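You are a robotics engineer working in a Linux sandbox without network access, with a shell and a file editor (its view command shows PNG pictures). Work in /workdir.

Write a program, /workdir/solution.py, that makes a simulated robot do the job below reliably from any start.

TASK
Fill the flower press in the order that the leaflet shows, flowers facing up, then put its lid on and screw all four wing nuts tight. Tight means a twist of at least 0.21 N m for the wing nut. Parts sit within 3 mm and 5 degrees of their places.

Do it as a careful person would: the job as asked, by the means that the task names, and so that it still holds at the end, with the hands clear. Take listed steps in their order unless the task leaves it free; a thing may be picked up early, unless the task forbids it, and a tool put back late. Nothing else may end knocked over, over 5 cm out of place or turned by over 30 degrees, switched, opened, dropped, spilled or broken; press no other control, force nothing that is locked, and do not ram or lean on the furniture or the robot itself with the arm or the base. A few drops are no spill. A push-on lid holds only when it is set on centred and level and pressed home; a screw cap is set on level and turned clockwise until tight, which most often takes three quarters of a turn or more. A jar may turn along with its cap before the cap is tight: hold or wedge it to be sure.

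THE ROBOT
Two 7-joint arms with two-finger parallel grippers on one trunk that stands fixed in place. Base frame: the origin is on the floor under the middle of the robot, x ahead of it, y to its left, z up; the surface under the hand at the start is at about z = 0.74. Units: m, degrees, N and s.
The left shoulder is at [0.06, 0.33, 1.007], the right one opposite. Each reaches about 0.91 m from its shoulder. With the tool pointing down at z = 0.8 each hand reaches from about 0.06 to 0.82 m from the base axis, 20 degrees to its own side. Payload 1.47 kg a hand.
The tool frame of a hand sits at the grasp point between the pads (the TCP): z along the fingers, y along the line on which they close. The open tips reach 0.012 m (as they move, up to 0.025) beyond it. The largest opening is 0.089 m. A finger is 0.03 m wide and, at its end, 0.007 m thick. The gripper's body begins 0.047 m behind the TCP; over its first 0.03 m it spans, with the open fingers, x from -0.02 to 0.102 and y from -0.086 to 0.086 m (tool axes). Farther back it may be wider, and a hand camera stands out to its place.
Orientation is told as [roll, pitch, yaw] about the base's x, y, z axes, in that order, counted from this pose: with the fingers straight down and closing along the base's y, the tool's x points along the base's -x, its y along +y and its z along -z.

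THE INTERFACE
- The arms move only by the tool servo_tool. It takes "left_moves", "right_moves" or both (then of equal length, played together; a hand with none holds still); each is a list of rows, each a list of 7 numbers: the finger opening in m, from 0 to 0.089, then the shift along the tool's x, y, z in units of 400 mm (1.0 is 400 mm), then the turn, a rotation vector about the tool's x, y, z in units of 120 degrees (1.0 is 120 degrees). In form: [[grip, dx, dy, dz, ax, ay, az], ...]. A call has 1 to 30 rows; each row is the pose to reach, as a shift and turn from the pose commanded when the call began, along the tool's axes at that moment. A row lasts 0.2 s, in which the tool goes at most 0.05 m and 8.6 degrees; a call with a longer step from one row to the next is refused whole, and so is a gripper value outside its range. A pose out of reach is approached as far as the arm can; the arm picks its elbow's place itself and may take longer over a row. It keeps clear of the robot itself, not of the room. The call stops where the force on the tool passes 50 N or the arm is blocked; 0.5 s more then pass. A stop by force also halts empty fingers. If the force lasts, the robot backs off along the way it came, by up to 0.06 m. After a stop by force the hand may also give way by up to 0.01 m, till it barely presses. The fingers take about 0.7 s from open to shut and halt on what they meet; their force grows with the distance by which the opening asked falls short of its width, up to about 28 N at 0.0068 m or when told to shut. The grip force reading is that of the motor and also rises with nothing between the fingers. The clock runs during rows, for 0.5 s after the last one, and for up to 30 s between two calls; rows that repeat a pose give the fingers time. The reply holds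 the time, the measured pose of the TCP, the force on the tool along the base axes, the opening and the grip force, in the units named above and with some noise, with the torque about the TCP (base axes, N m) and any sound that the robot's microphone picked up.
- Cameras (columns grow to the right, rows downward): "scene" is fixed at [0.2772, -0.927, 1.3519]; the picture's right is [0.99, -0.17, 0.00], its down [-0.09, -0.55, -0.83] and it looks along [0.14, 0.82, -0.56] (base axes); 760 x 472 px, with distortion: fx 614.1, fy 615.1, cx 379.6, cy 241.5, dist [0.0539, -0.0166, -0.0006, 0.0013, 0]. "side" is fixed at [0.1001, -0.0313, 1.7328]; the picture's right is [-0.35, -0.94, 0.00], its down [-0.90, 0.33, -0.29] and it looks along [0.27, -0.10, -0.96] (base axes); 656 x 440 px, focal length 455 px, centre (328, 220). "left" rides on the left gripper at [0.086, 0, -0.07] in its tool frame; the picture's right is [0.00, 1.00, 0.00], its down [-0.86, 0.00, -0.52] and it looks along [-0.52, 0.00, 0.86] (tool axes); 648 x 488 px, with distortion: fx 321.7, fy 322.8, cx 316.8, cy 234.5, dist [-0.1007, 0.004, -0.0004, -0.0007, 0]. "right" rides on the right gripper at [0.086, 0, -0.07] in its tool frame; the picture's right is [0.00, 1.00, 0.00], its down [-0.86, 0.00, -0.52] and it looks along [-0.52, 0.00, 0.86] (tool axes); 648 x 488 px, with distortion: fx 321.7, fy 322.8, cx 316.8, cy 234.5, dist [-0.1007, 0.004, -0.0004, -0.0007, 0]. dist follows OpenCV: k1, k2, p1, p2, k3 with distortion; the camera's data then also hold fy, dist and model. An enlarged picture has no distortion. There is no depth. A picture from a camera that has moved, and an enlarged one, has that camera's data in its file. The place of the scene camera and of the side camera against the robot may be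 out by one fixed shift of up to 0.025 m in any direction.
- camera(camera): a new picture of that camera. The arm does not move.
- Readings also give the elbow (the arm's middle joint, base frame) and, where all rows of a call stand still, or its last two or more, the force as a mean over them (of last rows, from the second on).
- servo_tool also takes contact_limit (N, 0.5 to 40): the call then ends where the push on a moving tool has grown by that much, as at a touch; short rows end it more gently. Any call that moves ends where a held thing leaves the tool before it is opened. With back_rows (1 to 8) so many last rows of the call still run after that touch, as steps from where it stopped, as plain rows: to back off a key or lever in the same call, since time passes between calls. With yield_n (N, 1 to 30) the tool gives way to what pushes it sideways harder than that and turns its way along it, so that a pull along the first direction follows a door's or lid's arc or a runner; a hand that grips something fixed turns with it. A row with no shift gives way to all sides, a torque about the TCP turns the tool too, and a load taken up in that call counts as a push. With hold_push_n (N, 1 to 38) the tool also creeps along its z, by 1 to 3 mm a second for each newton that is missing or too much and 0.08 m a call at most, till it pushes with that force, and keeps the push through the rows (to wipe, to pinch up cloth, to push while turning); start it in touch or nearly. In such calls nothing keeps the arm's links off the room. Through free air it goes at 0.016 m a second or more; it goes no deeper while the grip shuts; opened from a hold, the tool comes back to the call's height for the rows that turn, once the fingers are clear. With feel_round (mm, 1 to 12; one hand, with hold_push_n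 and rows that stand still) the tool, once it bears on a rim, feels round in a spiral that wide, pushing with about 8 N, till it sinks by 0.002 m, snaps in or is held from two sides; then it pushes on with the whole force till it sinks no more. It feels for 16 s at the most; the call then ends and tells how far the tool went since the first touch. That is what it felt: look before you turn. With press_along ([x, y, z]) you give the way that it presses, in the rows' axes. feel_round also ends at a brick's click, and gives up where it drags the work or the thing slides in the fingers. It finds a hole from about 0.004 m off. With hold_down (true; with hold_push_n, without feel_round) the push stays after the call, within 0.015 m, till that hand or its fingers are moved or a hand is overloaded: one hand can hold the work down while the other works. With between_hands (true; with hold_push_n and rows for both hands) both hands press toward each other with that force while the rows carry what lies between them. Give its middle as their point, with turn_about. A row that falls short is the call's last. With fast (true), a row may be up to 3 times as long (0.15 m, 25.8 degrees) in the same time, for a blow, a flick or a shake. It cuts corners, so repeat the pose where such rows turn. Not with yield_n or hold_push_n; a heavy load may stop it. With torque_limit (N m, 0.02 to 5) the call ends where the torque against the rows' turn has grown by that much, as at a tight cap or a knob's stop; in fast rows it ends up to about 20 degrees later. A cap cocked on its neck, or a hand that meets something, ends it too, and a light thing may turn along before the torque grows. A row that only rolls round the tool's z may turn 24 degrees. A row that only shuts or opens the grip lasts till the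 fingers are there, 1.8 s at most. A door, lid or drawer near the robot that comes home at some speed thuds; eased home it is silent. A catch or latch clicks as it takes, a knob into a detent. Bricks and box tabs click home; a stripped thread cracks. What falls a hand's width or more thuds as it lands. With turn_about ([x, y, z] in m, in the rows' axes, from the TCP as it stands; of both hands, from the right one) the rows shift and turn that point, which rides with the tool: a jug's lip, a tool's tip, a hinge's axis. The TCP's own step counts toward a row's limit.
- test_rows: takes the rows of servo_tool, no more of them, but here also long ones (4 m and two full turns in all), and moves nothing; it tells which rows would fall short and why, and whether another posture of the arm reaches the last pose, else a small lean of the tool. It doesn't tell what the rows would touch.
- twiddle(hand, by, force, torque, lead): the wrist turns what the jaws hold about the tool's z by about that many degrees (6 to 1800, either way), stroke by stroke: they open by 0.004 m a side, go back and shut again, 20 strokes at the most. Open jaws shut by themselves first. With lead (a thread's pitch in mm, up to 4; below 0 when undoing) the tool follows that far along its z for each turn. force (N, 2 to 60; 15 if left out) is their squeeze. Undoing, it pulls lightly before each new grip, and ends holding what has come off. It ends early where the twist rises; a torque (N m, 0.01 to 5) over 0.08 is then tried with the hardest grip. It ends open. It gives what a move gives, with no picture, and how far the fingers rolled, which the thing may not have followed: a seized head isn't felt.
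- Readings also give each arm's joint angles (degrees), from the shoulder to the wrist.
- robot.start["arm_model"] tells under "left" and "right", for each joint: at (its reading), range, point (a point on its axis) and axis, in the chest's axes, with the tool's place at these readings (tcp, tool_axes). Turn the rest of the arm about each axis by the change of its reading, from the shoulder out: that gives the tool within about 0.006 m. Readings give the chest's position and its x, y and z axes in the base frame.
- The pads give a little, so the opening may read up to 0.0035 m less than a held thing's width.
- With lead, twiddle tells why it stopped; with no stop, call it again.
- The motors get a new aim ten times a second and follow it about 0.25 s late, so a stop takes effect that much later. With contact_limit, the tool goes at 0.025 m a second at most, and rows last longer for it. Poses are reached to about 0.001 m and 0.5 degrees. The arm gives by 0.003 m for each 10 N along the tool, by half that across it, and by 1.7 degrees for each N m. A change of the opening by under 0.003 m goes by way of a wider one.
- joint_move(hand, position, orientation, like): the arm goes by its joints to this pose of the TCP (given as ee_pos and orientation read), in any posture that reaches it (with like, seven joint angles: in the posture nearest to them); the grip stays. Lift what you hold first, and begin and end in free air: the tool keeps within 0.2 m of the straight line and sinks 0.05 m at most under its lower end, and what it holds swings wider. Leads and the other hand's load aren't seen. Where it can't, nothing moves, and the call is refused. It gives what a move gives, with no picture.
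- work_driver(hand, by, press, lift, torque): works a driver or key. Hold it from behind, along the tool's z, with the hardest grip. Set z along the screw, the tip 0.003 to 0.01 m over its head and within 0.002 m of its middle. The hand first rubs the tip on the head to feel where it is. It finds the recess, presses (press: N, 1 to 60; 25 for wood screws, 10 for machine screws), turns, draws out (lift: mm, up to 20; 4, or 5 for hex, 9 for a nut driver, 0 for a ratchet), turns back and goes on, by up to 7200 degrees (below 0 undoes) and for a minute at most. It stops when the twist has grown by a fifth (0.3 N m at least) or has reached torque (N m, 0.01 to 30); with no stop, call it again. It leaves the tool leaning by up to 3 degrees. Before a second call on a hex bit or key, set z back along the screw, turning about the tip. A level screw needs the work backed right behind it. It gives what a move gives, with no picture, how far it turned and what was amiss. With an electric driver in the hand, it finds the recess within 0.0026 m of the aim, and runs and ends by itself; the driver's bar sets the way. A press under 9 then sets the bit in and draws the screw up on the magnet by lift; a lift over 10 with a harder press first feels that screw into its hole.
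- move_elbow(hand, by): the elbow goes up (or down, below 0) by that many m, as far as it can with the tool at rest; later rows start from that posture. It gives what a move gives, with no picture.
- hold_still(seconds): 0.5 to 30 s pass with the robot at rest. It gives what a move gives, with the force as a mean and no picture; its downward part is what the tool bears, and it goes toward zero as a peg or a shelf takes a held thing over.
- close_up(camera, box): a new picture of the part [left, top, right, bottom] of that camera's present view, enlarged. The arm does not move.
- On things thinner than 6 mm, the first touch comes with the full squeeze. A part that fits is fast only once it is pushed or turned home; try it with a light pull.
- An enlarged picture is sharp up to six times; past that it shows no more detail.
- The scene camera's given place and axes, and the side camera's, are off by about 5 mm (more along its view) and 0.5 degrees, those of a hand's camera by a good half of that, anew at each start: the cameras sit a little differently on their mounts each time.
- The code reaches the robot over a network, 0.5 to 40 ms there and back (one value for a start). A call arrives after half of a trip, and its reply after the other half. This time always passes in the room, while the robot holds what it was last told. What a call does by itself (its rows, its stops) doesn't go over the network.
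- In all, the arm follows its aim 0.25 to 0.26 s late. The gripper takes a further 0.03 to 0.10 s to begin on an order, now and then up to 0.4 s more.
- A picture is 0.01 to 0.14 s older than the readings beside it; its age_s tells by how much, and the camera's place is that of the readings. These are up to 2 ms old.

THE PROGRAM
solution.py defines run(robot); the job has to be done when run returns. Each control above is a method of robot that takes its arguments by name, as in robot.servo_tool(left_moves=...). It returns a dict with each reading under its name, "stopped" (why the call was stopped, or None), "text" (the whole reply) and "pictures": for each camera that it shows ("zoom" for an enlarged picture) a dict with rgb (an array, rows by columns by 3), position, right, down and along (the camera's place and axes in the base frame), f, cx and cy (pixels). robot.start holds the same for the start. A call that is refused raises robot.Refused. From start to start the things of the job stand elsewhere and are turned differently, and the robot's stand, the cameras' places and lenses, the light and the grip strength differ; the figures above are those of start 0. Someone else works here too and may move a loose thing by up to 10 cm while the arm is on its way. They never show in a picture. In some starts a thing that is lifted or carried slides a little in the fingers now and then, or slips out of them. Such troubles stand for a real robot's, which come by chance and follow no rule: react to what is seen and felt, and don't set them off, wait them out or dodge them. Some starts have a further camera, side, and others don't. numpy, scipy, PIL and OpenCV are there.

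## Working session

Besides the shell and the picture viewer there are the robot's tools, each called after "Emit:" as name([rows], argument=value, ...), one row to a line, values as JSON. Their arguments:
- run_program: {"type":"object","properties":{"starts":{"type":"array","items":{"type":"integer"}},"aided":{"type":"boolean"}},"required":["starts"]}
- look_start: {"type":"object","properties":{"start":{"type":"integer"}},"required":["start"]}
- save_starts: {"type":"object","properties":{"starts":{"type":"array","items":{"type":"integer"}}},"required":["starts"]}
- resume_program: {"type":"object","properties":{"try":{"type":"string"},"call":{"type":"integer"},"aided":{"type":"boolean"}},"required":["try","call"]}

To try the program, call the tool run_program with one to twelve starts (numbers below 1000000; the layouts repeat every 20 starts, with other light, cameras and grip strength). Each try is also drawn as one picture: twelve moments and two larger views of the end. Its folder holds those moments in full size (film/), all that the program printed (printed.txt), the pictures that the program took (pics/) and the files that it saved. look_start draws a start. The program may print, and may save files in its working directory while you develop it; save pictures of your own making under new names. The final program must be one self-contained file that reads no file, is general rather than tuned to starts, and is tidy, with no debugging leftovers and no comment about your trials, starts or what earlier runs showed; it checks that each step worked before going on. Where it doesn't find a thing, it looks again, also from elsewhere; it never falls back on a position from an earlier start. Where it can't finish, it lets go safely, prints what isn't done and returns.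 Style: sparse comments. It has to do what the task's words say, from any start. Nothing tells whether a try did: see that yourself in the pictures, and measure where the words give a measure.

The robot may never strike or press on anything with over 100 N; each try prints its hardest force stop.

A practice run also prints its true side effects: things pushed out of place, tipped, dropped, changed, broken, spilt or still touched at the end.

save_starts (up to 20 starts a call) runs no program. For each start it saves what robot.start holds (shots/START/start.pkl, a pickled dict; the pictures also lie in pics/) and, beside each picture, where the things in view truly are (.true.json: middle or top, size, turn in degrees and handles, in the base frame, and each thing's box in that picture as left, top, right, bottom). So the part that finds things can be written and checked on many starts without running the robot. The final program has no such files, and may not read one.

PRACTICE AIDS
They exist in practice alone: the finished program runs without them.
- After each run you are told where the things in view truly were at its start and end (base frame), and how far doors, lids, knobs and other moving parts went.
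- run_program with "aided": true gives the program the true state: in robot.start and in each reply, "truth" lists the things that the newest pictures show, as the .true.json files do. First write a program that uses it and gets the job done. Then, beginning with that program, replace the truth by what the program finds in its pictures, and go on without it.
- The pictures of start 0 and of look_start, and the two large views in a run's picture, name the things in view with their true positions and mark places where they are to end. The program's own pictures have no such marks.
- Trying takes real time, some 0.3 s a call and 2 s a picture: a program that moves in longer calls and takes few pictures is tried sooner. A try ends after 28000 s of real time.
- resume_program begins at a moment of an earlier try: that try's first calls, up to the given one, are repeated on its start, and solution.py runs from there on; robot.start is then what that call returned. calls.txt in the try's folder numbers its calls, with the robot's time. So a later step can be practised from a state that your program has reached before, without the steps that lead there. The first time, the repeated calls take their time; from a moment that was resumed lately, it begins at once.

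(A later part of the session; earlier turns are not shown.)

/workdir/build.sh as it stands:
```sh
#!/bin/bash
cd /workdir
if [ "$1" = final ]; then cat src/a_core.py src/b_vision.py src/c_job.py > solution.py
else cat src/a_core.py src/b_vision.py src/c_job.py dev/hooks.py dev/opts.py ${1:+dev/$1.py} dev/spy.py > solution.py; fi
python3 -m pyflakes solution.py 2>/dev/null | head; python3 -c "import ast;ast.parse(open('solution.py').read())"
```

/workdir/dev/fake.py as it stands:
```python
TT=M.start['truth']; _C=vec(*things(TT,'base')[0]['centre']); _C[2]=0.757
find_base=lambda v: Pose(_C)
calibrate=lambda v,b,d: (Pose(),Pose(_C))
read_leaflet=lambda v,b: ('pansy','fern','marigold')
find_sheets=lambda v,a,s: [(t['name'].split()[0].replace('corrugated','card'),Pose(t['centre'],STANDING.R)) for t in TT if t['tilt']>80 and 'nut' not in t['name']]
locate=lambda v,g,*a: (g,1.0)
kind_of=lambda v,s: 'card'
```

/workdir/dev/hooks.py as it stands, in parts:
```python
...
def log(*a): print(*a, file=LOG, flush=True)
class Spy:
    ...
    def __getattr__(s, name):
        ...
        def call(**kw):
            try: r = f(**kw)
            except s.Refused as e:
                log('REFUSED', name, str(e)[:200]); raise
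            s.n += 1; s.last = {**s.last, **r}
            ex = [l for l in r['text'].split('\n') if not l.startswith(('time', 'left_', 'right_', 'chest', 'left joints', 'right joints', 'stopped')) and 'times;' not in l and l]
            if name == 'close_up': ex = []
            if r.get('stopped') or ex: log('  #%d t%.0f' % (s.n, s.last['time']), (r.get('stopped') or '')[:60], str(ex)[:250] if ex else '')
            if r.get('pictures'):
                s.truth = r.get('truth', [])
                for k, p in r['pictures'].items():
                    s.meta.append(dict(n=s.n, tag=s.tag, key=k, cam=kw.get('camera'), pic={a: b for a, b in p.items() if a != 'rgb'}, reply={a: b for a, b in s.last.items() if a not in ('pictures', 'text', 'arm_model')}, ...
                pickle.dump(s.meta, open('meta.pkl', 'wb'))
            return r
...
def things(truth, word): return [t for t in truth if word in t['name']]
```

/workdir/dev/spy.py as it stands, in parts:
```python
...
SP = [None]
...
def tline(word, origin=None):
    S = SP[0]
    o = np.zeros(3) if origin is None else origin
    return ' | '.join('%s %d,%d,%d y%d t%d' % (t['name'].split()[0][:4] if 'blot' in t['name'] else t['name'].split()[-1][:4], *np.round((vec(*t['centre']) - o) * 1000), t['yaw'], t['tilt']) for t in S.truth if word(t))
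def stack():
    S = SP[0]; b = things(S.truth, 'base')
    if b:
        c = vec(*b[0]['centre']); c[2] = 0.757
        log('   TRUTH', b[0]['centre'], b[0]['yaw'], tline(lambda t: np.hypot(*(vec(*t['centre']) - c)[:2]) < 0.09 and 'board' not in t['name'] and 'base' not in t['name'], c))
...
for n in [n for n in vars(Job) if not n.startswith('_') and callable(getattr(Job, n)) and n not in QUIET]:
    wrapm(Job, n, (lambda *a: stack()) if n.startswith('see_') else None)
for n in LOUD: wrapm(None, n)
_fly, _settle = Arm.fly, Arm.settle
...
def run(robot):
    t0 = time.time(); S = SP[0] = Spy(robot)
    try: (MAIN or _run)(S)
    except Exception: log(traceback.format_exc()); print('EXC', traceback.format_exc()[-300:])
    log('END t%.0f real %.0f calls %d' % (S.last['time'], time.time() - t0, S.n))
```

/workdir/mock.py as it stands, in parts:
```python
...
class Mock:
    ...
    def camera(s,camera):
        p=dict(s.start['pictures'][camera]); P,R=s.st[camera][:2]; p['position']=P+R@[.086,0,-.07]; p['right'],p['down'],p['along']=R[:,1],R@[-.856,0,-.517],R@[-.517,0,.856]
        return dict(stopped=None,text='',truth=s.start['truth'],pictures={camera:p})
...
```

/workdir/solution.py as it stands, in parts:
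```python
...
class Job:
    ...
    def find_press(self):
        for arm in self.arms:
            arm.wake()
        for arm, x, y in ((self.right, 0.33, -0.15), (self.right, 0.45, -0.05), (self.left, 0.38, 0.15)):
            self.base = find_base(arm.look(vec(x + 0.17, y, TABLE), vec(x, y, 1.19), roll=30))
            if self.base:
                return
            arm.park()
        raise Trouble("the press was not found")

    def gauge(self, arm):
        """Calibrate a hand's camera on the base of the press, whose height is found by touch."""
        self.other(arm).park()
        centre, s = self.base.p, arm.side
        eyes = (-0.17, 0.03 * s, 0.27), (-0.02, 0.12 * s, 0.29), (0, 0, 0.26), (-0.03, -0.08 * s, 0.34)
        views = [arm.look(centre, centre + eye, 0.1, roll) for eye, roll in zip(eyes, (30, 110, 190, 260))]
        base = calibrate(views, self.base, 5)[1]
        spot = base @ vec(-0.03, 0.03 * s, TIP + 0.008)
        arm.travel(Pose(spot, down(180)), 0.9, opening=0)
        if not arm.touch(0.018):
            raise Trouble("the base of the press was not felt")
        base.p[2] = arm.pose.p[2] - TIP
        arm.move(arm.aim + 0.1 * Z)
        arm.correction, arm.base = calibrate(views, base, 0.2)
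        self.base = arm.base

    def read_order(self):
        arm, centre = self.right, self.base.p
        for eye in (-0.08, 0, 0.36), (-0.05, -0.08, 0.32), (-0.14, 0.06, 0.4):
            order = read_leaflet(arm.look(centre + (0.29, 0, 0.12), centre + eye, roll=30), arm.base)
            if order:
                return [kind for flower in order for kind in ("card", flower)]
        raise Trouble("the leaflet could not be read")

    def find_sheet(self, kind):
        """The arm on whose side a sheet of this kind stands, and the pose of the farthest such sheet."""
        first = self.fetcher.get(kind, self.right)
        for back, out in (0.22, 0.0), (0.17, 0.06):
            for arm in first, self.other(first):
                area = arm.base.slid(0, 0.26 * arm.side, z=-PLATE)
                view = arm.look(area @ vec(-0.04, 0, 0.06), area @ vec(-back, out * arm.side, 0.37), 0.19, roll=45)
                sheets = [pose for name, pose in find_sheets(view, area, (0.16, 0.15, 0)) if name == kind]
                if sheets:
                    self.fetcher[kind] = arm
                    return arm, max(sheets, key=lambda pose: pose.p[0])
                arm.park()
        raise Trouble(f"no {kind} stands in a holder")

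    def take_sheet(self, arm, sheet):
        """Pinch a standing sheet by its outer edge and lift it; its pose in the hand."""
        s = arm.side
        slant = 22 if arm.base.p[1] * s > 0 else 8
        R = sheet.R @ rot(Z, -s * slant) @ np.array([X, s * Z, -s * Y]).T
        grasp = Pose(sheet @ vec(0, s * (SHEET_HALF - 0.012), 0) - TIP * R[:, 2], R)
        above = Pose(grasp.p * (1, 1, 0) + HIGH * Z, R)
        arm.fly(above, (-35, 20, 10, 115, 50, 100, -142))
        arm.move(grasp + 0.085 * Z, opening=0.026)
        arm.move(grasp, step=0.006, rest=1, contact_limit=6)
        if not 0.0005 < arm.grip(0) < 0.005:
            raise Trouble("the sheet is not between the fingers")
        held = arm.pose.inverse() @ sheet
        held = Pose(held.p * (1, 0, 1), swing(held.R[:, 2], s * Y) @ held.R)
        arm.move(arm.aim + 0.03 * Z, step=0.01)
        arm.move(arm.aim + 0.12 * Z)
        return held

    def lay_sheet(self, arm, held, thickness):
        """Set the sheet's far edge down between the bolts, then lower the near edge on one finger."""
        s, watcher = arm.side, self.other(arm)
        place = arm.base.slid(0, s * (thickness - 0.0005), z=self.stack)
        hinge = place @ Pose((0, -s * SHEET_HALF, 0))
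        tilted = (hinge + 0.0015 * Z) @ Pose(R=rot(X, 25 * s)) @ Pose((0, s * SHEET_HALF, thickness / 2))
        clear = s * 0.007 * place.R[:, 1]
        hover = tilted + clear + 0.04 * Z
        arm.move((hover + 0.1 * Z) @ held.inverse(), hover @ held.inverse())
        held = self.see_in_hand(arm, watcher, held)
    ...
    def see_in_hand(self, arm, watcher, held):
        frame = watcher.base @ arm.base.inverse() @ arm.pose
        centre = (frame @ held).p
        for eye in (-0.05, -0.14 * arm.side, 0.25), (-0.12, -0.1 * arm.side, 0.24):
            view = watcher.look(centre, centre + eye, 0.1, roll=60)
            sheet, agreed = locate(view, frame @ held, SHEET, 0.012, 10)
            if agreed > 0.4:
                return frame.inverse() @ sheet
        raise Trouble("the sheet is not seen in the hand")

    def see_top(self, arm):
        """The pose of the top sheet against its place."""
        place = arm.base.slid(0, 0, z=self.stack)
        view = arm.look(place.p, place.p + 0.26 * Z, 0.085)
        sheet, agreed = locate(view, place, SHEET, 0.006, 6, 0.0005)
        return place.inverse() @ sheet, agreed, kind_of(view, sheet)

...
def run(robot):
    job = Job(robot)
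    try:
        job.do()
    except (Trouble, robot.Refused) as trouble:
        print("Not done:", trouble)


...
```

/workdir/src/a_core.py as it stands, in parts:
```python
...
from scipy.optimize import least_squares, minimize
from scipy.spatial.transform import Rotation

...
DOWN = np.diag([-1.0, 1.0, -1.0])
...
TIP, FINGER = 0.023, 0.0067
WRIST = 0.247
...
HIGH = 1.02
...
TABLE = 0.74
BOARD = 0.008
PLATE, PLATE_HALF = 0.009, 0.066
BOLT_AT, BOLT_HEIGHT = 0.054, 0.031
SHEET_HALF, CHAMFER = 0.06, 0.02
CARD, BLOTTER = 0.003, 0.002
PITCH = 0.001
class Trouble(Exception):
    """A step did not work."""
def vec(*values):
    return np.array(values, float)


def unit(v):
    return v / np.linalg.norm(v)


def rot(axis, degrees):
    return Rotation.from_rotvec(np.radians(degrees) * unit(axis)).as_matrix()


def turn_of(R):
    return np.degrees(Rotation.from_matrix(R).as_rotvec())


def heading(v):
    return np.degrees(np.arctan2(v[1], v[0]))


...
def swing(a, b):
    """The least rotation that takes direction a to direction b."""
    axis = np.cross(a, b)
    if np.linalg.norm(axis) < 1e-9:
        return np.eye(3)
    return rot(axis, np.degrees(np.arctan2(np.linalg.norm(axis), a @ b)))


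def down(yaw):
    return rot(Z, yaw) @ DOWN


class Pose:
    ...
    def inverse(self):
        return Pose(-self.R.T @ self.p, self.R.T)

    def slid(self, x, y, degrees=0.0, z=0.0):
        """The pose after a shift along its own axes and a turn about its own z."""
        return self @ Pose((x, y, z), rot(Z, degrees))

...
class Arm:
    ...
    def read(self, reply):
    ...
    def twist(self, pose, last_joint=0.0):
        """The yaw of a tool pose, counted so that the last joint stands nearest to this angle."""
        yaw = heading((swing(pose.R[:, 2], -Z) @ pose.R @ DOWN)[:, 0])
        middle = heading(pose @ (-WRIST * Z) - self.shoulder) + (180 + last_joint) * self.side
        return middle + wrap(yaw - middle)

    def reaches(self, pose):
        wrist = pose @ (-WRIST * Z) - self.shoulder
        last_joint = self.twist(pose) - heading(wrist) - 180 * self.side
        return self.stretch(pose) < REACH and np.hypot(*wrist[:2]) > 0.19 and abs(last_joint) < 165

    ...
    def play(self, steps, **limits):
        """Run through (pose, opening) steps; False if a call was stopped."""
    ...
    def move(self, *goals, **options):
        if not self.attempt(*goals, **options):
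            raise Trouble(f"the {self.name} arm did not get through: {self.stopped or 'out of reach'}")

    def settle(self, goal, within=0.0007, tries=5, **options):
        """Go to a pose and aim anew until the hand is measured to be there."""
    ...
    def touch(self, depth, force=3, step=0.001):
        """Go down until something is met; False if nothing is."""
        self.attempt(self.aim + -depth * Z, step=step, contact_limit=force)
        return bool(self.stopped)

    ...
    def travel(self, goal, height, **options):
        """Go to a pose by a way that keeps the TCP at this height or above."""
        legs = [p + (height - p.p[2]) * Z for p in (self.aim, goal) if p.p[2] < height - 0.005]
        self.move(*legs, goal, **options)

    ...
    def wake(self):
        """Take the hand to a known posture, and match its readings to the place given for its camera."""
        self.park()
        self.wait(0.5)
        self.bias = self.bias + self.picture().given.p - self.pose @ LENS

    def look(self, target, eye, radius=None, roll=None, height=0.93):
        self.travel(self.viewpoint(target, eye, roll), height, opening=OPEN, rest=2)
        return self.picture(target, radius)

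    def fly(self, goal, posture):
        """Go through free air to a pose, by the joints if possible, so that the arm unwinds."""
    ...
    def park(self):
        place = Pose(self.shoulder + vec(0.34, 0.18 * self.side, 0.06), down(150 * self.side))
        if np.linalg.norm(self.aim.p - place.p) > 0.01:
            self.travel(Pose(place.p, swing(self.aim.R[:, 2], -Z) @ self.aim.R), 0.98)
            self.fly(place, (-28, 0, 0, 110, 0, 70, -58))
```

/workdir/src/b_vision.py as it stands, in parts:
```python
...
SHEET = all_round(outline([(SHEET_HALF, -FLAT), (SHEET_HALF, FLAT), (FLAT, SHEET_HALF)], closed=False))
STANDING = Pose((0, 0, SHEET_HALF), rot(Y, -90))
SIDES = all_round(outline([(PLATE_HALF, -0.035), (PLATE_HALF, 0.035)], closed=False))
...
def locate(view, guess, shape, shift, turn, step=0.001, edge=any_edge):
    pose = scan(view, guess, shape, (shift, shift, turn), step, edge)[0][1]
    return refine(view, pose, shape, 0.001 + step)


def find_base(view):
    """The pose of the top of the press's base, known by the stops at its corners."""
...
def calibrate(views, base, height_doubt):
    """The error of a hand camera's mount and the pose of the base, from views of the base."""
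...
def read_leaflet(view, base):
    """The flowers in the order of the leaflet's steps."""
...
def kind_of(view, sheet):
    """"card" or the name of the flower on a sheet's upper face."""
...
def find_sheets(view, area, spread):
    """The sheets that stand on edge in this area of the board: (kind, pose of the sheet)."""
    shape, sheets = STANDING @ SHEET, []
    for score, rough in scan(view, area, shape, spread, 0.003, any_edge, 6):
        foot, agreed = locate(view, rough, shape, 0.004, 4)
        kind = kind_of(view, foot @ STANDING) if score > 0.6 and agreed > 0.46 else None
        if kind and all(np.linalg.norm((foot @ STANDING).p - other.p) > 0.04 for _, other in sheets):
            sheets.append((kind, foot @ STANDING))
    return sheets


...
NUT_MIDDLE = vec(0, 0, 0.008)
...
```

```bash
cd /workdir && python3 - <<'E'
s=open('src/b_vision.py').read()
s=s.replace('''        foot, agreed = locate(view, rough, shape, 0.004, 4)
        kind = kind_of(view, foot @ STANDING) if score > 0.6 and agreed > 0.46 else None
''','''        foot, agreed = locate(view, rough, shape[shape[:, 0, 2] > 0.035], 0.004, 4)
        kind = kind_of(view, foot @ STANDING) if score > 0.6 and agreed > 0.7 else None
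''')
open('src/b_vision.py','w').write(s)
s=open('src/a_core.py').read()
s=s.replace("from scipy.spatial.transform","from scipy.spatial import KDTree\nfrom scipy.spatial.transform")
open('src/a_core.py','w').write(s)
E
cat > src/c_job.py <<'E'


def hand_points(opening):
    """Points on the outside of a gripper, in its tool frame."""
    w = opening / 2
    layers = [(-0.015, 0.015, w, TIP), (-0.015, 0.015, w + FINGER, TIP), (-0.015, 0.015, w + 0.0135, 0.0145),
              (-0.015, 0.015, w + 0.018, -0.01), (-0.02, 0.02, 0.053 + 0.75 * w, -0.039), (-0.042, 0.042, 0.052, -0.06),
              (-0.04, 0.112, 0.03, -0.07), (-0.063, 0.112, 0.035, -0.09), (-0.06, 0.06, 0.06, -WRIST)]
    return np.array([(x, side * y, z) for back, front, y, z in layers for x in np.linspace(back, front, 7)
                     for side in (1, -1)])


def pinched(tool, thing, axis):
    """The pose of a thing in the hand, once the fingers have centred it and turned this axis of it to theirs."""
    held = tool.inverse() @ thing
    across = held.R @ axis
    return Pose(held.p * (1, 0, 1), swing(across, np.sign(across[1]) * Y) @ held.R)


def leaning(tool, toward, degrees):
    """A tool pose tipped about its finger tips, so that the wrist moves this way."""
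    R = rot(np.cross(Z, toward), degrees) @ tool.R
    return Pose(tool @ (TIP * Z) - TIP * R[:, 2], R)


def tilt(pose):
    return np.degrees(np.arccos(np.clip(pose.R[2, 2], -1, 1)))


def retry(step, *arguments, tries=3):
    for left in reversed(range(tries)):
        try:
            return step(*arguments)
        except Trouble:
            if not left:
                raise


class Job:
    def __init__(self, robot):
        self.robot = robot
        self.arms = self.right, self.left = Arm(robot, "right"), Arm(robot, "left")
        self.base = None
        self.stack = 0.0
        self.fetcher = {"card": self.left}
        self.spots, self.clutter = [], None
        self.grips = {}

    def other(self, arm):
        return self.left if arm is self.right else self.right

    def nearest(self, point):
        return min(self.arms, key=lambda arm: np.linalg.norm(point - arm.shoulder))

    def use(self, arm):
        self.other(arm).park()
        return arm

    def find_press(self):
        for arm in self.arms:
            arm.wake()
        for arm, x, y in (self.right, 0.33, -0.15), (self.right, 0.45, -0.05), (self.left, 0.38, 0.15):
            self.base = find_base(self.use(arm).look(vec(x + 0.17, y, TABLE), vec(x, y, 1.19), roll=30))
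            if self.base:
                return
        raise Trouble("the press was not found")

    def gauge(self, arm):
        """Calibrate a hand's camera on the base of the press, whose height is found by touch."""
        self.use(arm)
        centre, s = self.base.p, arm.side
        eyes = (-0.17, 0.03 * s, 0.27), (-0.02, 0.12 * s, 0.29), (0, 0, 0.26), (-0.03, -0.08 * s, 0.34)
        views = [arm.look(centre, centre + eye, 0.1, roll) for eye, roll in zip(eyes, (30, 110, 190, 260))]
        base = calibrate(views, self.base, 5)[1]
        arm.travel(Pose(base @ vec(-0.03, 0.03 * s, TIP + 0.008), down(180)), 0.9, opening=0)
        if not arm.touch(0.018):
            raise Trouble("the base of the press was not felt")
        arm.press(3)
        base.p[2] = arm.pose.p[2] - TIP
        arm.move(arm.aim + 0.1 * Z)
        arm.correction, arm.base = calibrate(views, base, 0.2)
        self.base = arm.base

    def read_order(self):
        arm, centre = self.use(self.right), self.base.p
        for eye in (-0.08, 0, 0.36), (-0.05, -0.08, 0.32), (-0.14, 0.06, 0.4):
            order = read_leaflet(arm.look(centre + (0.29, 0, 0.12), centre + eye, roll=30), arm.base)
            if order:
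                return [kind for flower in order for kind in ("card", flower)]
        raise Trouble("the leaflet could not be read")

    def overhead(self, arm):
        """A picture of the press from straight above, by which its place is brought up to date."""
        view = self.use(arm).look(arm.base.p, arm.base.p + 0.27 * Z, 0.085)
        base, agreed = refine(view, arm.base, SIDES, 0.0025)
        if agreed > 0.6:
            shift = arm.base.inverse() @ base
            for each in self.arms:
                each.base = each.base @ shift
        return view

    # The sheets

    def find_sheet(self, kind, count):
        """The arm on whose side this kind of sheet stands, and the pose of the farthest of them."""
        first = self.fetcher.get(kind, self.right)
        for arm in first, self.other(first):
            area, sheets = self.use(arm).base.slid(0, 0.26 * arm.side, z=-PLATE), []
            for eye in (-0.22, 0, 0.37), (-0.17, 0.06 * arm.side, 0.37), (-0.26, -0.04 * arm.side, 0.35):
                view = arm.look(area @ vec(-0.04, 0, 0.06), area @ vec(*eye), 0.19, roll=45)
                found = [pose for name, pose in find_sheets(view, area, (0.16, 0.15, 0)) if name == kind]
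                sheets = max(sheets, found, key=len)
                if len(sheets) >= count:
                    break
            if sheets:
                self.fetcher[kind] = arm
                return arm, max(sheets, key=lambda pose: pose.p[0])
        raise Trouble(f"no {kind} stands in a holder")

    def take_sheet(self, kind, count):
        """Pinch a standing sheet by its outer edge and lift it; the arm, and the sheet's pose in the hand."""
        arm, sheet = self.find_sheet(kind, count)
        s = arm.side
        slant = 22 if arm.base.p[1] * s > 0 else 8
        R = sheet.R @ rot(Z, -s * slant) @ np.array([X, s * Z, -s * Y]).T
        grasp = Pose(sheet @ vec(0, s * (SHEET_HALF - 0.012), 0) - TIP * R[:, 2], R)
        arm.fly(Pose(grasp.p * (1, 1, 0) + HIGH * Z, R), (-35, 20, 10, 115, 50, 100, -142))
        arm.move(grasp + 0.075 * Z, opening=0.026)
        arm.move(grasp, step=0.005, rest=1, contact_limit=6)
        if not 0.0005 < arm.grip(0) < 0.005:
            arm.grip(0.026)
            raise Trouble("the sheet is not between the fingers")
        held = pinched(arm.pose, sheet, Z)
        arm.move(arm.aim + 0.03 * Z, step=0.01)
        arm.move(arm.aim + 0.12 * Z)
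        return arm, held

    def see_in_hand(self, arm, held, thickness):
        watcher = self.other(arm)
        frame = watcher.base @ arm.base.inverse() @ arm.pose
        face = (frame @ held).slid(0, 0, z=thickness / 2)
        for eye in (-0.05, -0.14 * arm.side, 0.25), (-0.12, -0.1 * arm.side, 0.24):
            seen, agreed = locate(watcher.look(face.p, face.p + eye, 0.1, roll=60), face, SHEET, 0.012, 10)
            if agreed > 0.6:
                return frame.inverse() @ seen.slid(0, 0, z=-thickness / 2)
        raise Trouble("the sheet is not seen in the hand")

    def lay_sheet(self, arm, held, thickness):
        """Set the sheet's far edge down between the bolts, then lower the near edge on one finger."""
        s = arm.side
        hinge = arm.base.slid(0, -s * (SHEET_HALF - 0.001), z=self.stack)
        tilted = hinge @ Pose(R=rot(X, 25 * s)) @ Pose((0, s * SHEET_HALF, thickness / 2))
        clear = s * 0.007 * Y
        hover = (tilted + clear + 0.04 * Z) @ held.inverse()
        arm.move(hover + 0.1 * Z, hover)
        tool = tilted @ self.see_in_hand(arm, held, thickness).inverse()
        arm.move(tool + clear + 0.04 * Z)
        arm.move(tool + clear + 0.005 * Z, step=0.005, contact_limit=4)
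        arm.move(tool + 0.003 * Z, step=0.003)
        arm.move(tool, step=0.002)
        self.lower_edge(arm, hinge, thickness)
        arm.move(arm.aim + s * 0.01 * Y, step=0.002)
        arm.move(arm.aim + vec(0, s * 0.01, 0.03), step=0.015)
        arm.move(arm.aim + 0.12 * Z)

    def lower_edge(self, arm, hinge, thickness):
        s, start = arm.side, arm.aim.R
        pointing = hinge.R @ rot(X, 50 * s) @ (-s * Y)
        turn = turn_of(start.T @ np.array([hinge.R[:, 0], np.cross(pointing, hinge.R[:, 0]), pointing]).T)
        last = np.degrees(max(0.011 - self.stack, 0.005) / (2 * SHEET_HALF))
        lower, steps = -np.sign(start[2, 1]), []
        for k in np.linspace(0, 1, 13)[1:]:
            R = start @ rot(turn, min(1, 1.5 * k) * np.linalg.norm(turn))
            edge = hinge @ (rot(X, s * (25 + (last - 25) * k)) @ vec(0, 2 * s * SHEET_HALF, 0))
            opening = thickness + (0.018 - thickness) * min(1, 2 * k)
            tip = edge + unit(R[:, 2] * (0, 1, 1)) * (0.012 - 0.008 * k)
            steps.append((Pose(tip - R @ vec(0, lower * opening / 2, TIP), R), opening))
        arm.play(steps)

    def see_top(self, arm, kind):
        """The pose of the top sheet against its place."""
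        view = self.overhead(arm)
        place = arm.base.slid(0, 0, z=self.stack)
        sheet, agreed = locate(view, place, SHEET, 0.006, 6, 0.0005)
        if agreed < 0.35 or kind_of(view, sheet) != kind:
            raise Trouble(f"the {kind} does not lie face up in the press")
        return place.inverse() @ sheet

    def nudge(self, edge, proud):
        """Push the top sheet back to this edge of its place (y outward) with the back of an opening finger."""
        arm = self.use(self.nearest(self.base.p))
        edge = arm.base @ edge
        pushes = []
        for flip in 0, 180:
            R = edge.R @ rot(X, 18) @ down(flip)
            inward = edge.R @ rot(X, 18) @ -Y
            pushes.append(Pose(edge.p - inward * (proud + 0.003 + FINGER) - TIP * R[:, 2], R))
        tool = max(pushes, key=lambda push: (arm.reaches(push), push.R[:, 0] @ (edge.p - arm.shoulder)))
        arm.travel(tool + 0.01 * Z, 0.93, opening=0)
        arm.settle(tool, 0.001, step=0.004)
        arm.grip(2 * ((edge.p - arm.pose @ (TIP * Z)) @ inward - FINGER))
        arm.grip(0)
        arm.move(arm.aim + 0.02 * Z, step=0.007)

    def square_up(self, arm, kind, thickness):
        sides = [Pose((0, 0, self.stack - thickness + 0.0006), rot(Z, 90 * k)) for k in range(4)]
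        edges = [(side.slid(along, SHEET_HALF), 0.02 * abs(along)) for side in sides for along in (0, -0.025, 0.025)]
        for pushes_left in reversed(range(5)):
            off = self.see_top(arm, kind)
            proud, edge = max((((off @ edge.p - edge.p) @ edge.R[:, 1] - handicap, edge) for edge, handicap in edges),
                              key=lambda pair: pair[0])
            if proud < 0.0014 or not pushes_left:
                break
            self.nudge(edge, proud)
        if np.linalg.norm(off.p) > 0.003 or abs(off.yaw) > 5:
            raise Trouble(f"the {kind} lies off its place")

    def add_sheet(self, kind, count):
        thickness = CARD if kind == "card" else BLOTTER
        arm, held = retry(self.take_sheet, kind, count)
        self.lay_sheet(arm, held, thickness)
        self.stack += thickness
        self.square_up(self.other(arm), kind, thickness)

    # The lid

    def overviews(self, back=0.05):
        for arm in self.left, self.right:
            area = arm.base.slid(-0.04, 0.23 * arm.side)
            yield arm, area, self.use(arm).look(area.p, area @ vec(0.04 - back, 0, 0.4))

    def find_lid(self):
        for back in 0.05, 0.15:
            for arm, area, view in self.overviews(back):
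                lid = find_lid(view, area, (0.22, 0.26), arm.base)
                if lid:
                    return lid
        raise Trouble("the lid was not found")

    def lid_plan(self, lid):
        """An arm, and a pose of its hand on the lid that reaches both the lid and the press."""
        for lean, arm, flip in itertools.product((0, 8, -8, 15, -15, 22, -22), self.arms, (90, -90)):
            grip = leaning(Pose((0, 0, TIP + 0.003 + 0.015 * np.sin(np.radians(abs(lean)))), down(flip)), Y, lean)
            for place in (arm.base.slid(0, 0, turn, self.stack + PLATE) for turn in (0, 180)):
                if arm.reaches((lid + 0.05 * Z) @ grip) and arm.reaches((place + 0.04 * Z) @ grip):
                    return arm, grip, place
        raise Trouble("the lid is out of reach")

    def take_lid(self):
        rough = self.find_lid()
        arm = self.use(self.lid_plan(rough)[0])
        area = Pose(vec(*rough.p[:2], arm.base.p[2]), arm.base.R)
        lid = find_lid(arm.look(area.p, area.p + 0.27 * Z, 0.11), area, (0.02, 0.02), arm.base)
        if not lid:
            raise Trouble("the lid is no longer where it was")
        arm, grip, place = self.lid_plan(lid)
        self.use(arm).travel(lid @ grip + 0.035 * Z, 0.93, opening=0.045)
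        arm.move(lid @ grip, step=0.005, rest=1, contact_limit=6)
        if not 0.013 < arm.grip(0) < 0.02:
            arm.grip(0.045)
            raise Trouble("the lid's bar is not between the fingers")
        held = pinched(arm.pose, lid, X)
        arm.move(arm.aim + 0.02 * Z, step=0.008)
        return arm, held, place

    def lower_lid(self, arm, held, place):
        over = (place + (BOLT_HEIGHT - self.stack + 0.003) * Z) @ held.inverse()
        arm.settle(over)
        arm.touch(BOLT_HEIGHT - self.stack + 0.006, 5, 0.002)
        if (arm.pose @ held).p[2] > place.p[2] + 0.003:
            raise Trouble("the lid does not go over the bolts")

    def add_lid(self):
        arm, held, place = retry(self.take_lid)
        arm.travel((place + 0.035 * Z) @ held.inverse(), 0.87)
        self.lower_lid(arm, held, place)
        arm.grip(0.045)
        arm.move(arm.aim + 0.08 * Z)

    # The nuts

    def survey(self, back):
        """Note where nuts may be, and all that else stands on the board."""
        self.spots, clutter = [], []
        for arm, area, view in self.overviews(back):
            for patch in blobs(view, area.slid(0, 0, z=-0.003), (0.2, 0.3)):
                x, y, _ = self.base.inverse() @ patch.mean(0)
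                if y * arm.side > -0.03 and len(patch) > 30:
                    clutter.append(patch[::5, :2])
                    if 110 < len(patch) < 650 and max(abs(x), abs(y)) > 0.078 and np.ptp(patch, axis=0).max() < 0.04:
                        self.spots.append(patch.mean(0))
        self.clutter = np.concatenate(clutter)

    def fits(self, arm, tool, opening, nut):
        """Whether the hand reaches this pose without touching anything but the nut."""
        points = tool @ hand_points(opening)
        x, y, z = (arm.base.inverse() @ points).T
        others = self.clutter[np.linalg.norm(self.clutter - (nut @ NUT_MIDDLE)[:2], axis=1) > 0.02]
        ground = np.max([np.where((abs(x + 0.01) < 0.151) & (abs(y) < 0.401), -PLATE, -PLATE - BOARD),
                         np.where(KDTree(others).query(points[:, :2])[0] < 0.002, 0.004, -1),
                         np.where(np.maximum(abs(x), abs(y)) < 0.07, 0.042, -1),
                         (x - 0.155) * 1.38 - PLATE - BOARD], 0)
        return arm.reaches(tool) and arm.reaches(tool + 0.05 * Z) and (z > ground).all()

    def see_nut(self, arm, spot):
        toward = unit((arm.shoulder - spot) * (1, 1, 0))
        views = [self.use(arm).look(spot, spot + 0.26 * Z, 0.04)]
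        views.append(arm.look(spot, spot + 0.22 * Z + 0.14 * rot(Z, 60 * arm.side) @ toward, 0.035))
        nut, match = fit_nut(views, spot)
        if match < 0.62:
            raise Trouble("no nut is seen where one was expected")
        if tilt(nut) < 6:
            nut = Pose(nut @ NUT_MIDDLE - NUT_MIDDLE, rot(Z, nut.yaw))
            ground = arm.base.p[2] - PLATE - vec(0, BOARD)
            nut.p[2] = min(ground, key=lambda z: abs(z - nut.p[2]))
        return nut

    def free_spots(self, nut):
        grid = [self.base @ vec(x, y, -PLATE) for x in np.arange(-0.13, 0.1, 0.02) for y in np.arange(-0.36, 0.37, 0.02)]
        others = self.clutter[np.linalg.norm(self.clutter - (nut @ NUT_MIDDLE)[:2], axis=1) > 0.02]
        room = KDTree(others).query(np.array(grid)[:, :2])[0]
        away = np.linalg.norm((grid - self.driver.shoulder)[:, :2], axis=1)
        return sorted(np.array(grid)[(room > 0.04) & (away > 0.42) & (away < 0.64)], key=lambda p: np.linalg.norm(p - nut.p))

    def nut_moves(self, nut, relocate):
        """Ways to take a nut, the best first: (arm, tool pose, opening, poses to put it down in or None)."""
        driver, arms = self.driver, sorted(self.arms, key=lambda arm: np.linalg.norm(nut.p - arm.shoulder))
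        if tilt(nut) < 45:
            grasps = [nut @ Pose((0, 0, TIP + 0.0095), down(flip + off)) for off in (0, 16, -16) for flip in (0, 180)]
            for tool in grasps * (not relocate):
                yield driver, tool, 0.018, None
            places = [Pose(spot, rot(Z, heading(spot - driver.shoulder) + turn))
                      for spot in self.free_spots(nut) for turn in (90, -90, 45, -135, 135, -45)]
            for lean, arm, tool in itertools.product((0, 8, 14, 20, 26), arms, grasps):
                yield arm, leaning(tool + 0.001 * Z, arm.shoulder - nut.p, lean), 0.018, places
            return
        wings = unit(nut.R[:, 2] * (1, 1, 0))
        level = Pose(nut @ vec(0, 0, 0.0124), rot(Z, heading(wings)))
        turned = swing(nut.R[:, 2], wings) @ nut.R
        if tilt(nut) < 100 and wings @ unit((driver.shoulder - nut.p) * (1, 1, 0)) > 0.8:
            R = rot(Y, 50) @ DOWN
            tool = level @ Pose(-R @ vec(-0.0115, 0, TIP - 0.0035), R)
            standing = level.R @ rot(Y, -68) @ level.R.T @ turned
            floor = nut.p[2] - 0.0063
            yield driver, tool, 0.046, [Pose(vec(*level.p[:2], floor + 0.0028), standing)]
        places = [Pose(spot + 0.0068 * Z, rot(Z, heading(driver.shoulder - spot) - heading(wings)) @ turned)
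                  for spot in self.free_spots(nut)]
        for arm, shift, flip in itertools.product(arms, (0.01, 0, -0.01), (0, 180)):
            yield arm, level @ Pose((shift, 0, TIP - 0.0025), down(flip)), 0.046, places

    def nut_plan(self, nut, relocate):
        for arm, tool, opening, places in self.nut_moves(nut, relocate):
            if self.fits(arm, tool, opening, nut):
                if places is None:
                    return arm, tool, opening, None
                held = pinched(tool, nut, Y if tilt(nut) < 45 else X)
                for place in places:
                    if self.fits(arm, place @ held.inverse() + 0.001 * Z, opening, nut):
                        return arm, tool, opening, place
        raise Trouble("a nut lies where no hand can take it")

    def take_nut(self):
        """Bring a nut upright into the driving hand, by way of a free spot if need be; its pose in the hand."""
        for back in 0.05, 0.14, -0.03:
            if not self.spots:
                self.survey(back)
        if not self.spots:
            raise Trouble("no further nut was found")
        spot = self.spots.pop()
        for _ in range(4):
            seer = self.driver if self.driver.reaches(Pose(spot + 0.08 * Z, down(180))) else self.nearest(spot)
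            nut = self.see_nut(seer, spot)
            arm, tool, opening, place = self.nut_plan(nut, seer is not self.driver)
            self.use(arm).travel(tool + 0.02 * Z, 0.9, opening=opening)
            arm.move(tool + 0.003 * Z, step=0.005, contact_limit=6)
            arm.settle(tool, 0.001, 3, step=0.003)
            if not 0.001 < arm.grip(0) < 0.005 + 0.028 * (tilt(nut) > 45):
                arm.grip(opening)
                raise Trouble("the nut is not between the fingers")
            held = pinched(arm.pose, nut, Y if tilt(nut) < 45 else X)
            self.clutter = self.clutter[np.linalg.norm(self.clutter - (nut @ NUT_MIDDLE)[:2], axis=1) > 0.02]
            arm.move(arm.aim + 0.02 * Z, step=0.008)
            if place is None:
                return held
            spot = self.put_nut(arm, held, place, opening)
        raise Trouble("the nut could not be stood upright")

    def put_nut(self, arm, held, place, opening):
        tool = place @ held.inverse()
        arm.travel(tool + 0.006 * Z, 0.87)
        arm.touch(0.009, 2)
        arm.grip(opening)
        arm.move(arm.aim + 0.03 * Z, step=0.008)
        return place @ NUT_MIDDLE

    def roll(self, start, degrees, opening, rate=22.5):
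        """Steps that turn the hand clockwise; a shut hand follows the thread."""
        lead = PITCH / 360 * (opening == 0)
        return [(start.slid(0, 0, turn, lead * turn), opening)
                for turn in np.linspace(0, degrees, int(np.ceil(abs(degrees) / rate)) + 1)[1:]]

    def stroke(self, degrees, torque, rate=22.5):
        """Take a new grip on the nut under the hand and turn it; the turn made, and whether the twist was met."""
        arm = self.driver
        steps = [(arm.aim, 0.038)]
        if arm.last_joint * arm.side - degrees < -130:
            steps += self.roll(arm.aim, -180, 0.038)
        steps += [(steps[-1][0], 0)]
        before = steps[-1][0]
        arm.play(steps + self.roll(before, degrees, 0, rate), torque_limit=torque)
        if not 0.001 < arm.width < 0.005:
            raise Trouble("the nut is not between the fingers")
        return (before.yaw - arm.pose.yaw + 20) % 360 - 20, bool(arm.stopped)

    def start_nut(self, held, bolt):
        """Set the held nut on a bolt and turn it until the thread draws it down."""
        arm = self.driver
        R = down(heading(bolt - arm.shoulder) + 180 * arm.side + 140)
        arm.settle(Pose(bolt + 0.003 * Z - R @ held.p, R), 0.0006)
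        if not arm.touch(0.008):
            raise Trouble("the nut does not meet the bolt")
        arm.press(4)
        first = arm.pose.p[2]
        arm.press(4, self.roll(arm.aim, 280, 0, 14), torque_limit=0.15)
        if first - arm.pose.p[2] < 0.0003:
            raise Trouble("the nut does not take the thread")

    def add_nut(self, corner):
        arm = self.driver
        held = retry(self.take_nut, tries=8)
        bolt = arm.base @ vec(*np.multiply(corner, BOLT_AT), BOLT_HEIGHT)
        arm.travel(Pose(bolt + 0.05 * Z, down(heading(bolt - arm.shoulder) + 180 * arm.side + 140)), 0.87)
        self.start_nut(held, bolt)
        for _ in range(8):
            if self.stroke(180, 0.08)[1]:
                break
        self.leave_nut(corner)

    def leave_nut(self, corner):
        arm = self.driver
        self.grips[corner] = arm.pose
        arm.grip(0.02)
        arm.move(arm.aim + 0.035 * Z)

    def tighten(self, corner, torque):
        """Turn a nut until it resists with this twist; how far it turned."""
        arm, total = self.driver, 0.0
        grip = max((self.grips[corner].slid(0, 0, turn) for turn in (0, 180)),
                   key=lambda grip: arm.twist(grip) * arm.reaches(grip))
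        arm.move(grip + 0.035 * Z, opening=0.02)
        arm.move(grip, step=0.005, contact_limit=6)
        for _ in range(14):
            turned, met = self.stroke(110, torque, 6)
            total += turned
            if met:
                self.leave_nut(corner)
                return total
        raise Trouble("a nut does not get tight")

    def do(self):
        self.find_press()
        self.gauge(self.right)
        order = self.read_order()
        self.gauge(self.left)
        self.driver = self.nearest(self.base.p)
        for k, kind in enumerate(order):
            self.add_sheet(kind, order[k:].count(kind))
        self.overhead(self.driver)
        self.add_lid()
        corners = (-1, -1), (1, 1), (1, -1), (-1, 1)
        for corner in corners:
            self.add_nut(corner)
        for torque in 0.06, 0.27, 0.27:
            for corner in corners:
                self.tighten(corner, torque)
        for arm in self.arms:
            arm.park()


def run(robot):
    job = Job(robot)
    try:
        job.do()
    except (Trouble, robot.Refused) as trouble:
        print("Not done:", trouble)
E
cat > dev/opts.py <<'E'
QUIET = ('other', 'do', 'nearest', 'use', 'overviews', 'fits', 'free_spots', 'nut_moves', 'roll', 'leave_nut', 'lower_edge', 'lid_plan')
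LOUD = ('calibrate', 'fit_nut')
MAIN = None
PEEK = ('lower_lid', 'start_nut', 'leave_nut', 'put_nut')
E
python3 - <<'E'
s=open('/workdir/dev/spy.py').read()
s=s.replace("for n in LOUD:","""def peek(name):
    f = getattr(Job, name)
    def g(s, *a, **k):
        S = SP[0]
        if AIDED[0]:
            old = S.tag; S.tag = 'peek_' + name; arm = a[0] if isinstance(a[0], Arm) else s.driver
            S.camera(camera=arm.name); S.tag = old
            held = [v for v in a if isinstance(v, Pose)]
            if held:
                e = arm.pose @ held[0]; lid = 'lid' in name; p = e @ (vec(0, 0, 0.0035) if lid else NUT_MIDDLE)
                log('   HELD', name, 'yaw %.0f tilt %.0f:' % (e.yaw, tilt(e)), tline(lambda t: ('lid' if lid else 'nut') in t['name'] and np.linalg.norm(t['centre'] - p) < 0.05, p))
            else: stack()
        return f(s, *a, **k)
    setattr(Job, name, g)
AIDED = [False]
for n in PEEK: peek(n)
_press = Arm.press
def press(s, force, *a, **k):
    z = s.pose.p[2]; f = s.force; _press(s, force, *a, **k); log('     press z %.1f -> %.1f' % (1000 * z, 1000 * s.pose.p[2]), 'xy', s.pose.p[:2], 'F', f, s.force, 'M', s.moment)
Arm.press = press
_stroke = Job.stroke
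def stroke(s, *a, **k):
    r = _stroke(s, *a, **k); A = s.driver; log('        at', np.round(A.pose.p * 1000, 1), 'F', A.force, 'Mz', A.moment[2], 'q7', A.last_joint); return r
Job.stroke = stroke
for n in LOUD:""")
s=s.replace("S = SP[0] = Spy(robot)","S = SP[0] = Spy(robot); AIDED[0] = 'truth' in robot.start")
s=s.replace("if n.startswith('see_') else None","if n in ('see_top', 'see_in_hand') else (lambda *a: log('   TRUTH', tline(lambda t: 'nut' in t['name']))) if n == 'see_nut' else (lambda s, *a: log('   spots', np.round(np.array(s.spots)[:, :2] * 1000).astype(int).tolist() if s.spots else [])) if n == 'survey' else None")
open('/workdir/dev/spy.py','w').write(s)
s=open('/workdir/dev/hooks.py').read()
s=s.replace("if name == 'close_up': ex = []","if name in ('close_up', 'camera'): ex = []")
open('/workdir/dev/hooks.py','w').write(s)
E
cat >> dev/fake.py <<'E'
_kind=[None]; _st=Job.see_top
def _see_top(s,arm,kind): _kind[0]=kind; r=_st(s,arm,kind); _n[0]+=1; return r.slid(0.002*(_n[0]==1),-0.002*(_n[0]==3))
_n=[0]; Job.see_top=_see_top; kind_of=lambda v,s:_kind[0]
refine=lambda v,p,*a:(p,1.0)
_l=things(TT,'lid')[0]; find_lid=lambda *a: Pose((*_l['centre'][:2],.757),rot(Z,_l['yaw']+90))
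def _nut(t):
    R=rot(Z,t['yaw'])
    if t['tilt']>45: R=min((R@rot(Z,f)@rot(X,t['tilt']) for f in (0,180)),key=lambda R:R[0,2])
    return Pose(vec(*t['centre'])-R@NUT_MIDDLE,R)
_N=[_nut(t) for t in things(TT,'nut')]
def _disc(p,r): g=np.mgrid[-r:r+1,-r:r+1].reshape(2,-1).T; g=g[np.hypot(*g.T)<=r]; return p+np.c_[g,0*g[:,0]]/1000
_H=[_disc(_C+(x,y,0),r) for x,y,r in [(-.12,.325,22),(-.045,.325,22),(.03,.325,22),(.0345,-.175,22),(-.0405,-.315,22),(-.1155,-.19,22),(0,0,85)]]
_flip=[0]
def blobs(v,plane,*a): return [b for b in [_disc(n@NUT_MIDDLE,8) for n in _N]+_H if (b.mean(0)[1]>=_C[1])==(plane.p[1]>_C[1])]
def fit_nut(v,spot): return min(_N,key=lambda n:np.linalg.norm(n.p-spot)),0.9
_pn=Job.put_nut
def _put(s,arm,held,place,o):
    _N.append(Pose(place.p*(1,1,0)+(0,0,.748),rot(Z,place.yaw)) if tilt(place)<45 else place); return _pn(s,arm,held,place,o)
Job.put_nut=_put
_g=Arm.grip
def _grip(s,o):
    r=_g(s,o); return 0.017 if o==0 and SP[0].tag=='take_lid' else r
Arm.grip=_grip
_pr=Arm.press
def _press2(s,f,steps=None,**k):
    _pr(s,f,steps,**k)
Arm.press=_press2
E
./build.sh; python3 mock.py 0; grep -v "^  *fly\|TRUTH\|HELD" /tmp/mock/log.txt | cut -c1-170 | sed -n '14,22p;52,90p'; tail -4 /tmp/mock/log.txt
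```

```text
  #66 t118 see_top (right card) -> P(0.0,0.0,0.0|0.0,0.0,0.0)
     settle 1 [ 0. -0.  0.] [  0   0   0   0   0   0 -76] F [0.2 0.3 1.1]
  #71 t124 nudge (P(60.0,-0.0,0.6|-0.0,-0.0,-90.0) 0.002) -> None
   #73 t126 overhead (right) -> view
  #73 t126 see_top (right card) -> P(0.0,0.0,0.0|0.0,0.0,0.0)
 #73 t126 square_up (right card 0.003) -> None
#73 t126 add_sheet (card 3) -> None
  #75 t129 find_sheet (pansy 1) -> (right P(514.0,-360.0,808.0|0.0,-90.0,0.0))
 #82 t140 take_sheet (pansy 1) -> (right P(18.0,0.0,67.5|88.8,17.3,-17.3))
 #181 t313 lay_sheet (left P(6.7,0.0,70.5|-89.8,6.3,6.3) 0.003) -> None
   #186 t323 overhead (right) -> view
  #186 t323 see_top (right card) -> P(0.0,0.0,0.0|0.0,0.0,0.0)
 #186 t323 square_up (right card 0.003) -> None
#186 t323 add_sheet (card 1) -> None
  #188 t325 find_sheet (marigold 1) -> (right P(364.0,-375.0,808.0|0.0,-90.0,0.0))
 #195 t337 take_sheet (marigold 1) -> (right P(18.0,0.0,67.5|88.8,17.3,-17.3))
  #198 t345 see_in_hand (right P(18.0,0.0,67.5|88.8,17.3,-17.3) 0.002) -> P(18.0,0.0,67.5|88.8,17.3,-17.3)
 #206 t356 lay_sheet (right P(18.0,0.0,67.5|88.8,17.3,-17.3) 0.002) -> None
   #211 t366 overhead (left) -> view
  #211 t366 see_top (left marigold) -> P(0.0,0.0,0.0|0.0,0.0,0.0)
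 #211 t366 square_up (left marigold 0.002) -> None
#211 t366 add_sheet (marigold 1) -> None
#216 t375 overhead (right) -> view
  #221 t384 find_lid () -> P(500.0,-17.0,757.0|0.0,0.0,0.0)
 #230 t401 take_lid () -> (right P(0.0,0.0,26.0|127.3,-127.3,0.0) P(480.0,-185.0,781.0|0.0,0.0,0.0))
     settle 1 [ 0. -0.  0.] [  0   0   0   0   0   0 109] F [0.2 0.3 1.1]
 #234 t407 lower_lid (right P(0.0,0.0,26.0|127.3,-127.3,0.0) P(480.0,-185.0,781.0|0.0,0.0,0.0)) -> None
#236 t409 add_lid () -> None
  #246 t426 survey (0.05) -> None
   spots [[605, -35], [356, 52], [484, -317], [419, -291]]
  #250 t430 see_nut (right [ 0.419 -0.291  0.756]) -> P(419.0,-291.0,748.0|0.0,0.0,136.0)
  #250 t430 nut_plan (P(419.0,-291.0,748.0|0.0,0.0,136.0) False) -> (right P(419.0,-291.0,780.5|166.9,-67.4,0.0) 0.018 None)
     settle 1 [ 0. -0.  0.] [ 0  0  0  0  0  0 52] F [0.2 0.3 1.1]
 #255 t440 take_nut () -> P(0.0,-0.0,32.5|0.0,180.0,-0.0)
     settle 1 [ 0. -0.  0.] [   0    0    0    0    0    0 -139] F [0.2 0.3 1.1]
  #259 t449 touch 
     press z 815.5 -> 815.5 xy [ 0.426 -0.239] F [0.2 0.3 1.1] [0.2 0.3 1.1] M [0.01 0.01 0.  ]
  #261 t455 touch 
     press z 815.5 -> 814.7 xy [ 0.426 -0.239] F [0.2 0.3 1.1] [0.2 0.3 1.1] M [0.01 0.01 0.  ]
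 #261 t455 start_nut (P(0.0,-0.0,32.5|0.0,180.0,-0.0) [ 0.426 -0.239  0.788]) -> None
  #262 t459 touch 
 #262 t459 stroke (180 0.08) -> (180 True)
        at [ 426.  -239.   814.2] F [0.2 0.3 1.1] Mz 0.0 q7 141.47985213774314
#265 t461 add_nut ((-1 -1)) -> None
  #269 t469 see_nut (right [ 0.484 -0.317  0.756]) -> P(484.0,-317.0,748.0|0.0,0.0,111.0)
  #269 t469 nut_plan (P(484.0,-317.0,748.0|0.0,0.0,111.0) False) -> (right P(484.0,-317.0,780.5|148.3,-102.0,0.0) 0.018 None)
     settle 1 [ 0.  0. -0.] [ 0  0  0  0  0  0 70] F [0.2 0.3 1.1]
 #274 t479 take_nut () -> P(0.0,0.0,32.5|-0.0,180.0,-0.0)
   TRUTH [0.48, -0.185, 0.768] -90.0 
#395 t715 tighten ((-1 1) 0.27) -> 110
     fly right t722 [  0   0   0   0   0   0 -58] err 0.0
END t722 real 2 calls 398
```

```bash
cd /workdir && for k in $(seq 0 19); do python3 mock.py $k 2>&1 | cut -c1-150; echo "$k $(grep -c put_nut /tmp/mock/log.txt) $(grep 'TROUBLE' /tmp/mock/log.txt | head -2 | cut -c1-70| tr '\n' ' ') $(grep 'take_lid' /tmp/mock/log.txt | cut -d'>' -f2 | cut -c1-50) $(tail -1 /tmp/mock/log.txt)"; done
```

```text
0 0   (right P(0.0,0.0,26.0|127.3,-127.3,0.0) P(480.0,- END t722 real 2 calls 398
1 6   (left P(-0.7,0.0,28.0|-123.1,123.1,-8.6) P(630.0, END t808 real 3 calls 446
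2 0   (right P(-0.0,0.0,26.0|-127.3,127.3,-0.0) P(530.0 END t723 real 3 calls 399
3 0 TROUBLE in nut_plan a nut lies where no hand can take it q [  0   0    TROUBLE in take_nut a nut lies where no hand can take it q [  0   0      (right P(0.0,0.0,26.0|127.3,-127.3,0.0) P(580.0,- END t728 real 3 calls 411
4 2   (right P(0.0,-0.0,26.0|127.3,-127.3,0.0) P(580.0, END t771 real 3 calls 418
5 0   (right P(0.0,0.0,26.0|127.3,-127.3,-0.0) P(430.0, END t745 real 3 calls 403
6 0 TROUBLE in nut_plan a nut lies where no hand can take it q [  0   0    TROUBLE in take_nut a nut lies where no hand can take it q [  0   0      (right P(0.0,0.0,26.0|-127.3,127.3,0.0) P(530.0,- END t759 real 3 calls 415
7 48 TROUBLE in nut_plan a nut lies where no hand can take it q [  0   0    TROUBLE in take_nut a nut lies where no hand can take it q [  0   0      (right P(0.0,0.0,26.0|-127.3,127.3,0.0) P(480.0,- END t1559 real 6 calls 895
8 4   (right P(0.0,0.0,26.0|127.3,-127.3,0.0) P(480.0,- END t777 real 3 calls 435
9 4   (right P(0.0,0.0,26.0|127.3,-127.3,0.0) P(430.0,- END t779 real 3 calls 432
10 0   (right P(-1.8,0.0,29.6|-119.3,119.3,-15.7) P(630. END t733 real 2 calls 399
11 0   (right P(0.7,0.0,28.0|123.1,-123.1,-8.6) P(630.0, END t719 real 2 calls 397
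12 2   (right P(0.0,0.0,26.0|-127.3,127.3,0.0) P(530.0,- END t758 real 3 calls 418
13 4   (right P(-0.0,-0.0,26.0|127.3,-127.3,0.0) P(580.0 END t793 real 3 calls 431
14 2 TROUBLE in nut_plan a nut lies where no hand can take it q [  0   0    TROUBLE in take_nut a nut lies where no hand can take it q [  0   0      (right P(0.0,0.0,26.0|127.3,-127.3,0.0) P(630.0,- END t788 real 3 calls 426
15 0 TROUBLE in nut_plan a nut lies where no hand can take it q [  0   0    TROUBLE in take_nut a nut lies where no hand can take it q [  0   0      (right P(0.0,0.0,26.0|-127.3,127.3,0.0) P(530.0,- END t738 real 3 calls 411
16 4   (right P(0.7,0.0,28.0|123.1,-123.1,-8.6) P(630.0, END t780 real 3 calls 426
17 0   (right P(0.0,-0.0,26.0|-127.3,127.3,-0.0) P(480.0 END t734 real 3 calls 401
18 0   (right P(0.0,0.0,26.0|127.3,-127.3,-0.0) P(580.0, END t740 real 3 calls 402
19 2   (right P(-0.0,0.0,26.0|127.3,-127.3,-0.0) P(580.0 END t757 real 4 calls 412
```

```bash
cd /workdir
./build.sh
```

```text
(no output)
```

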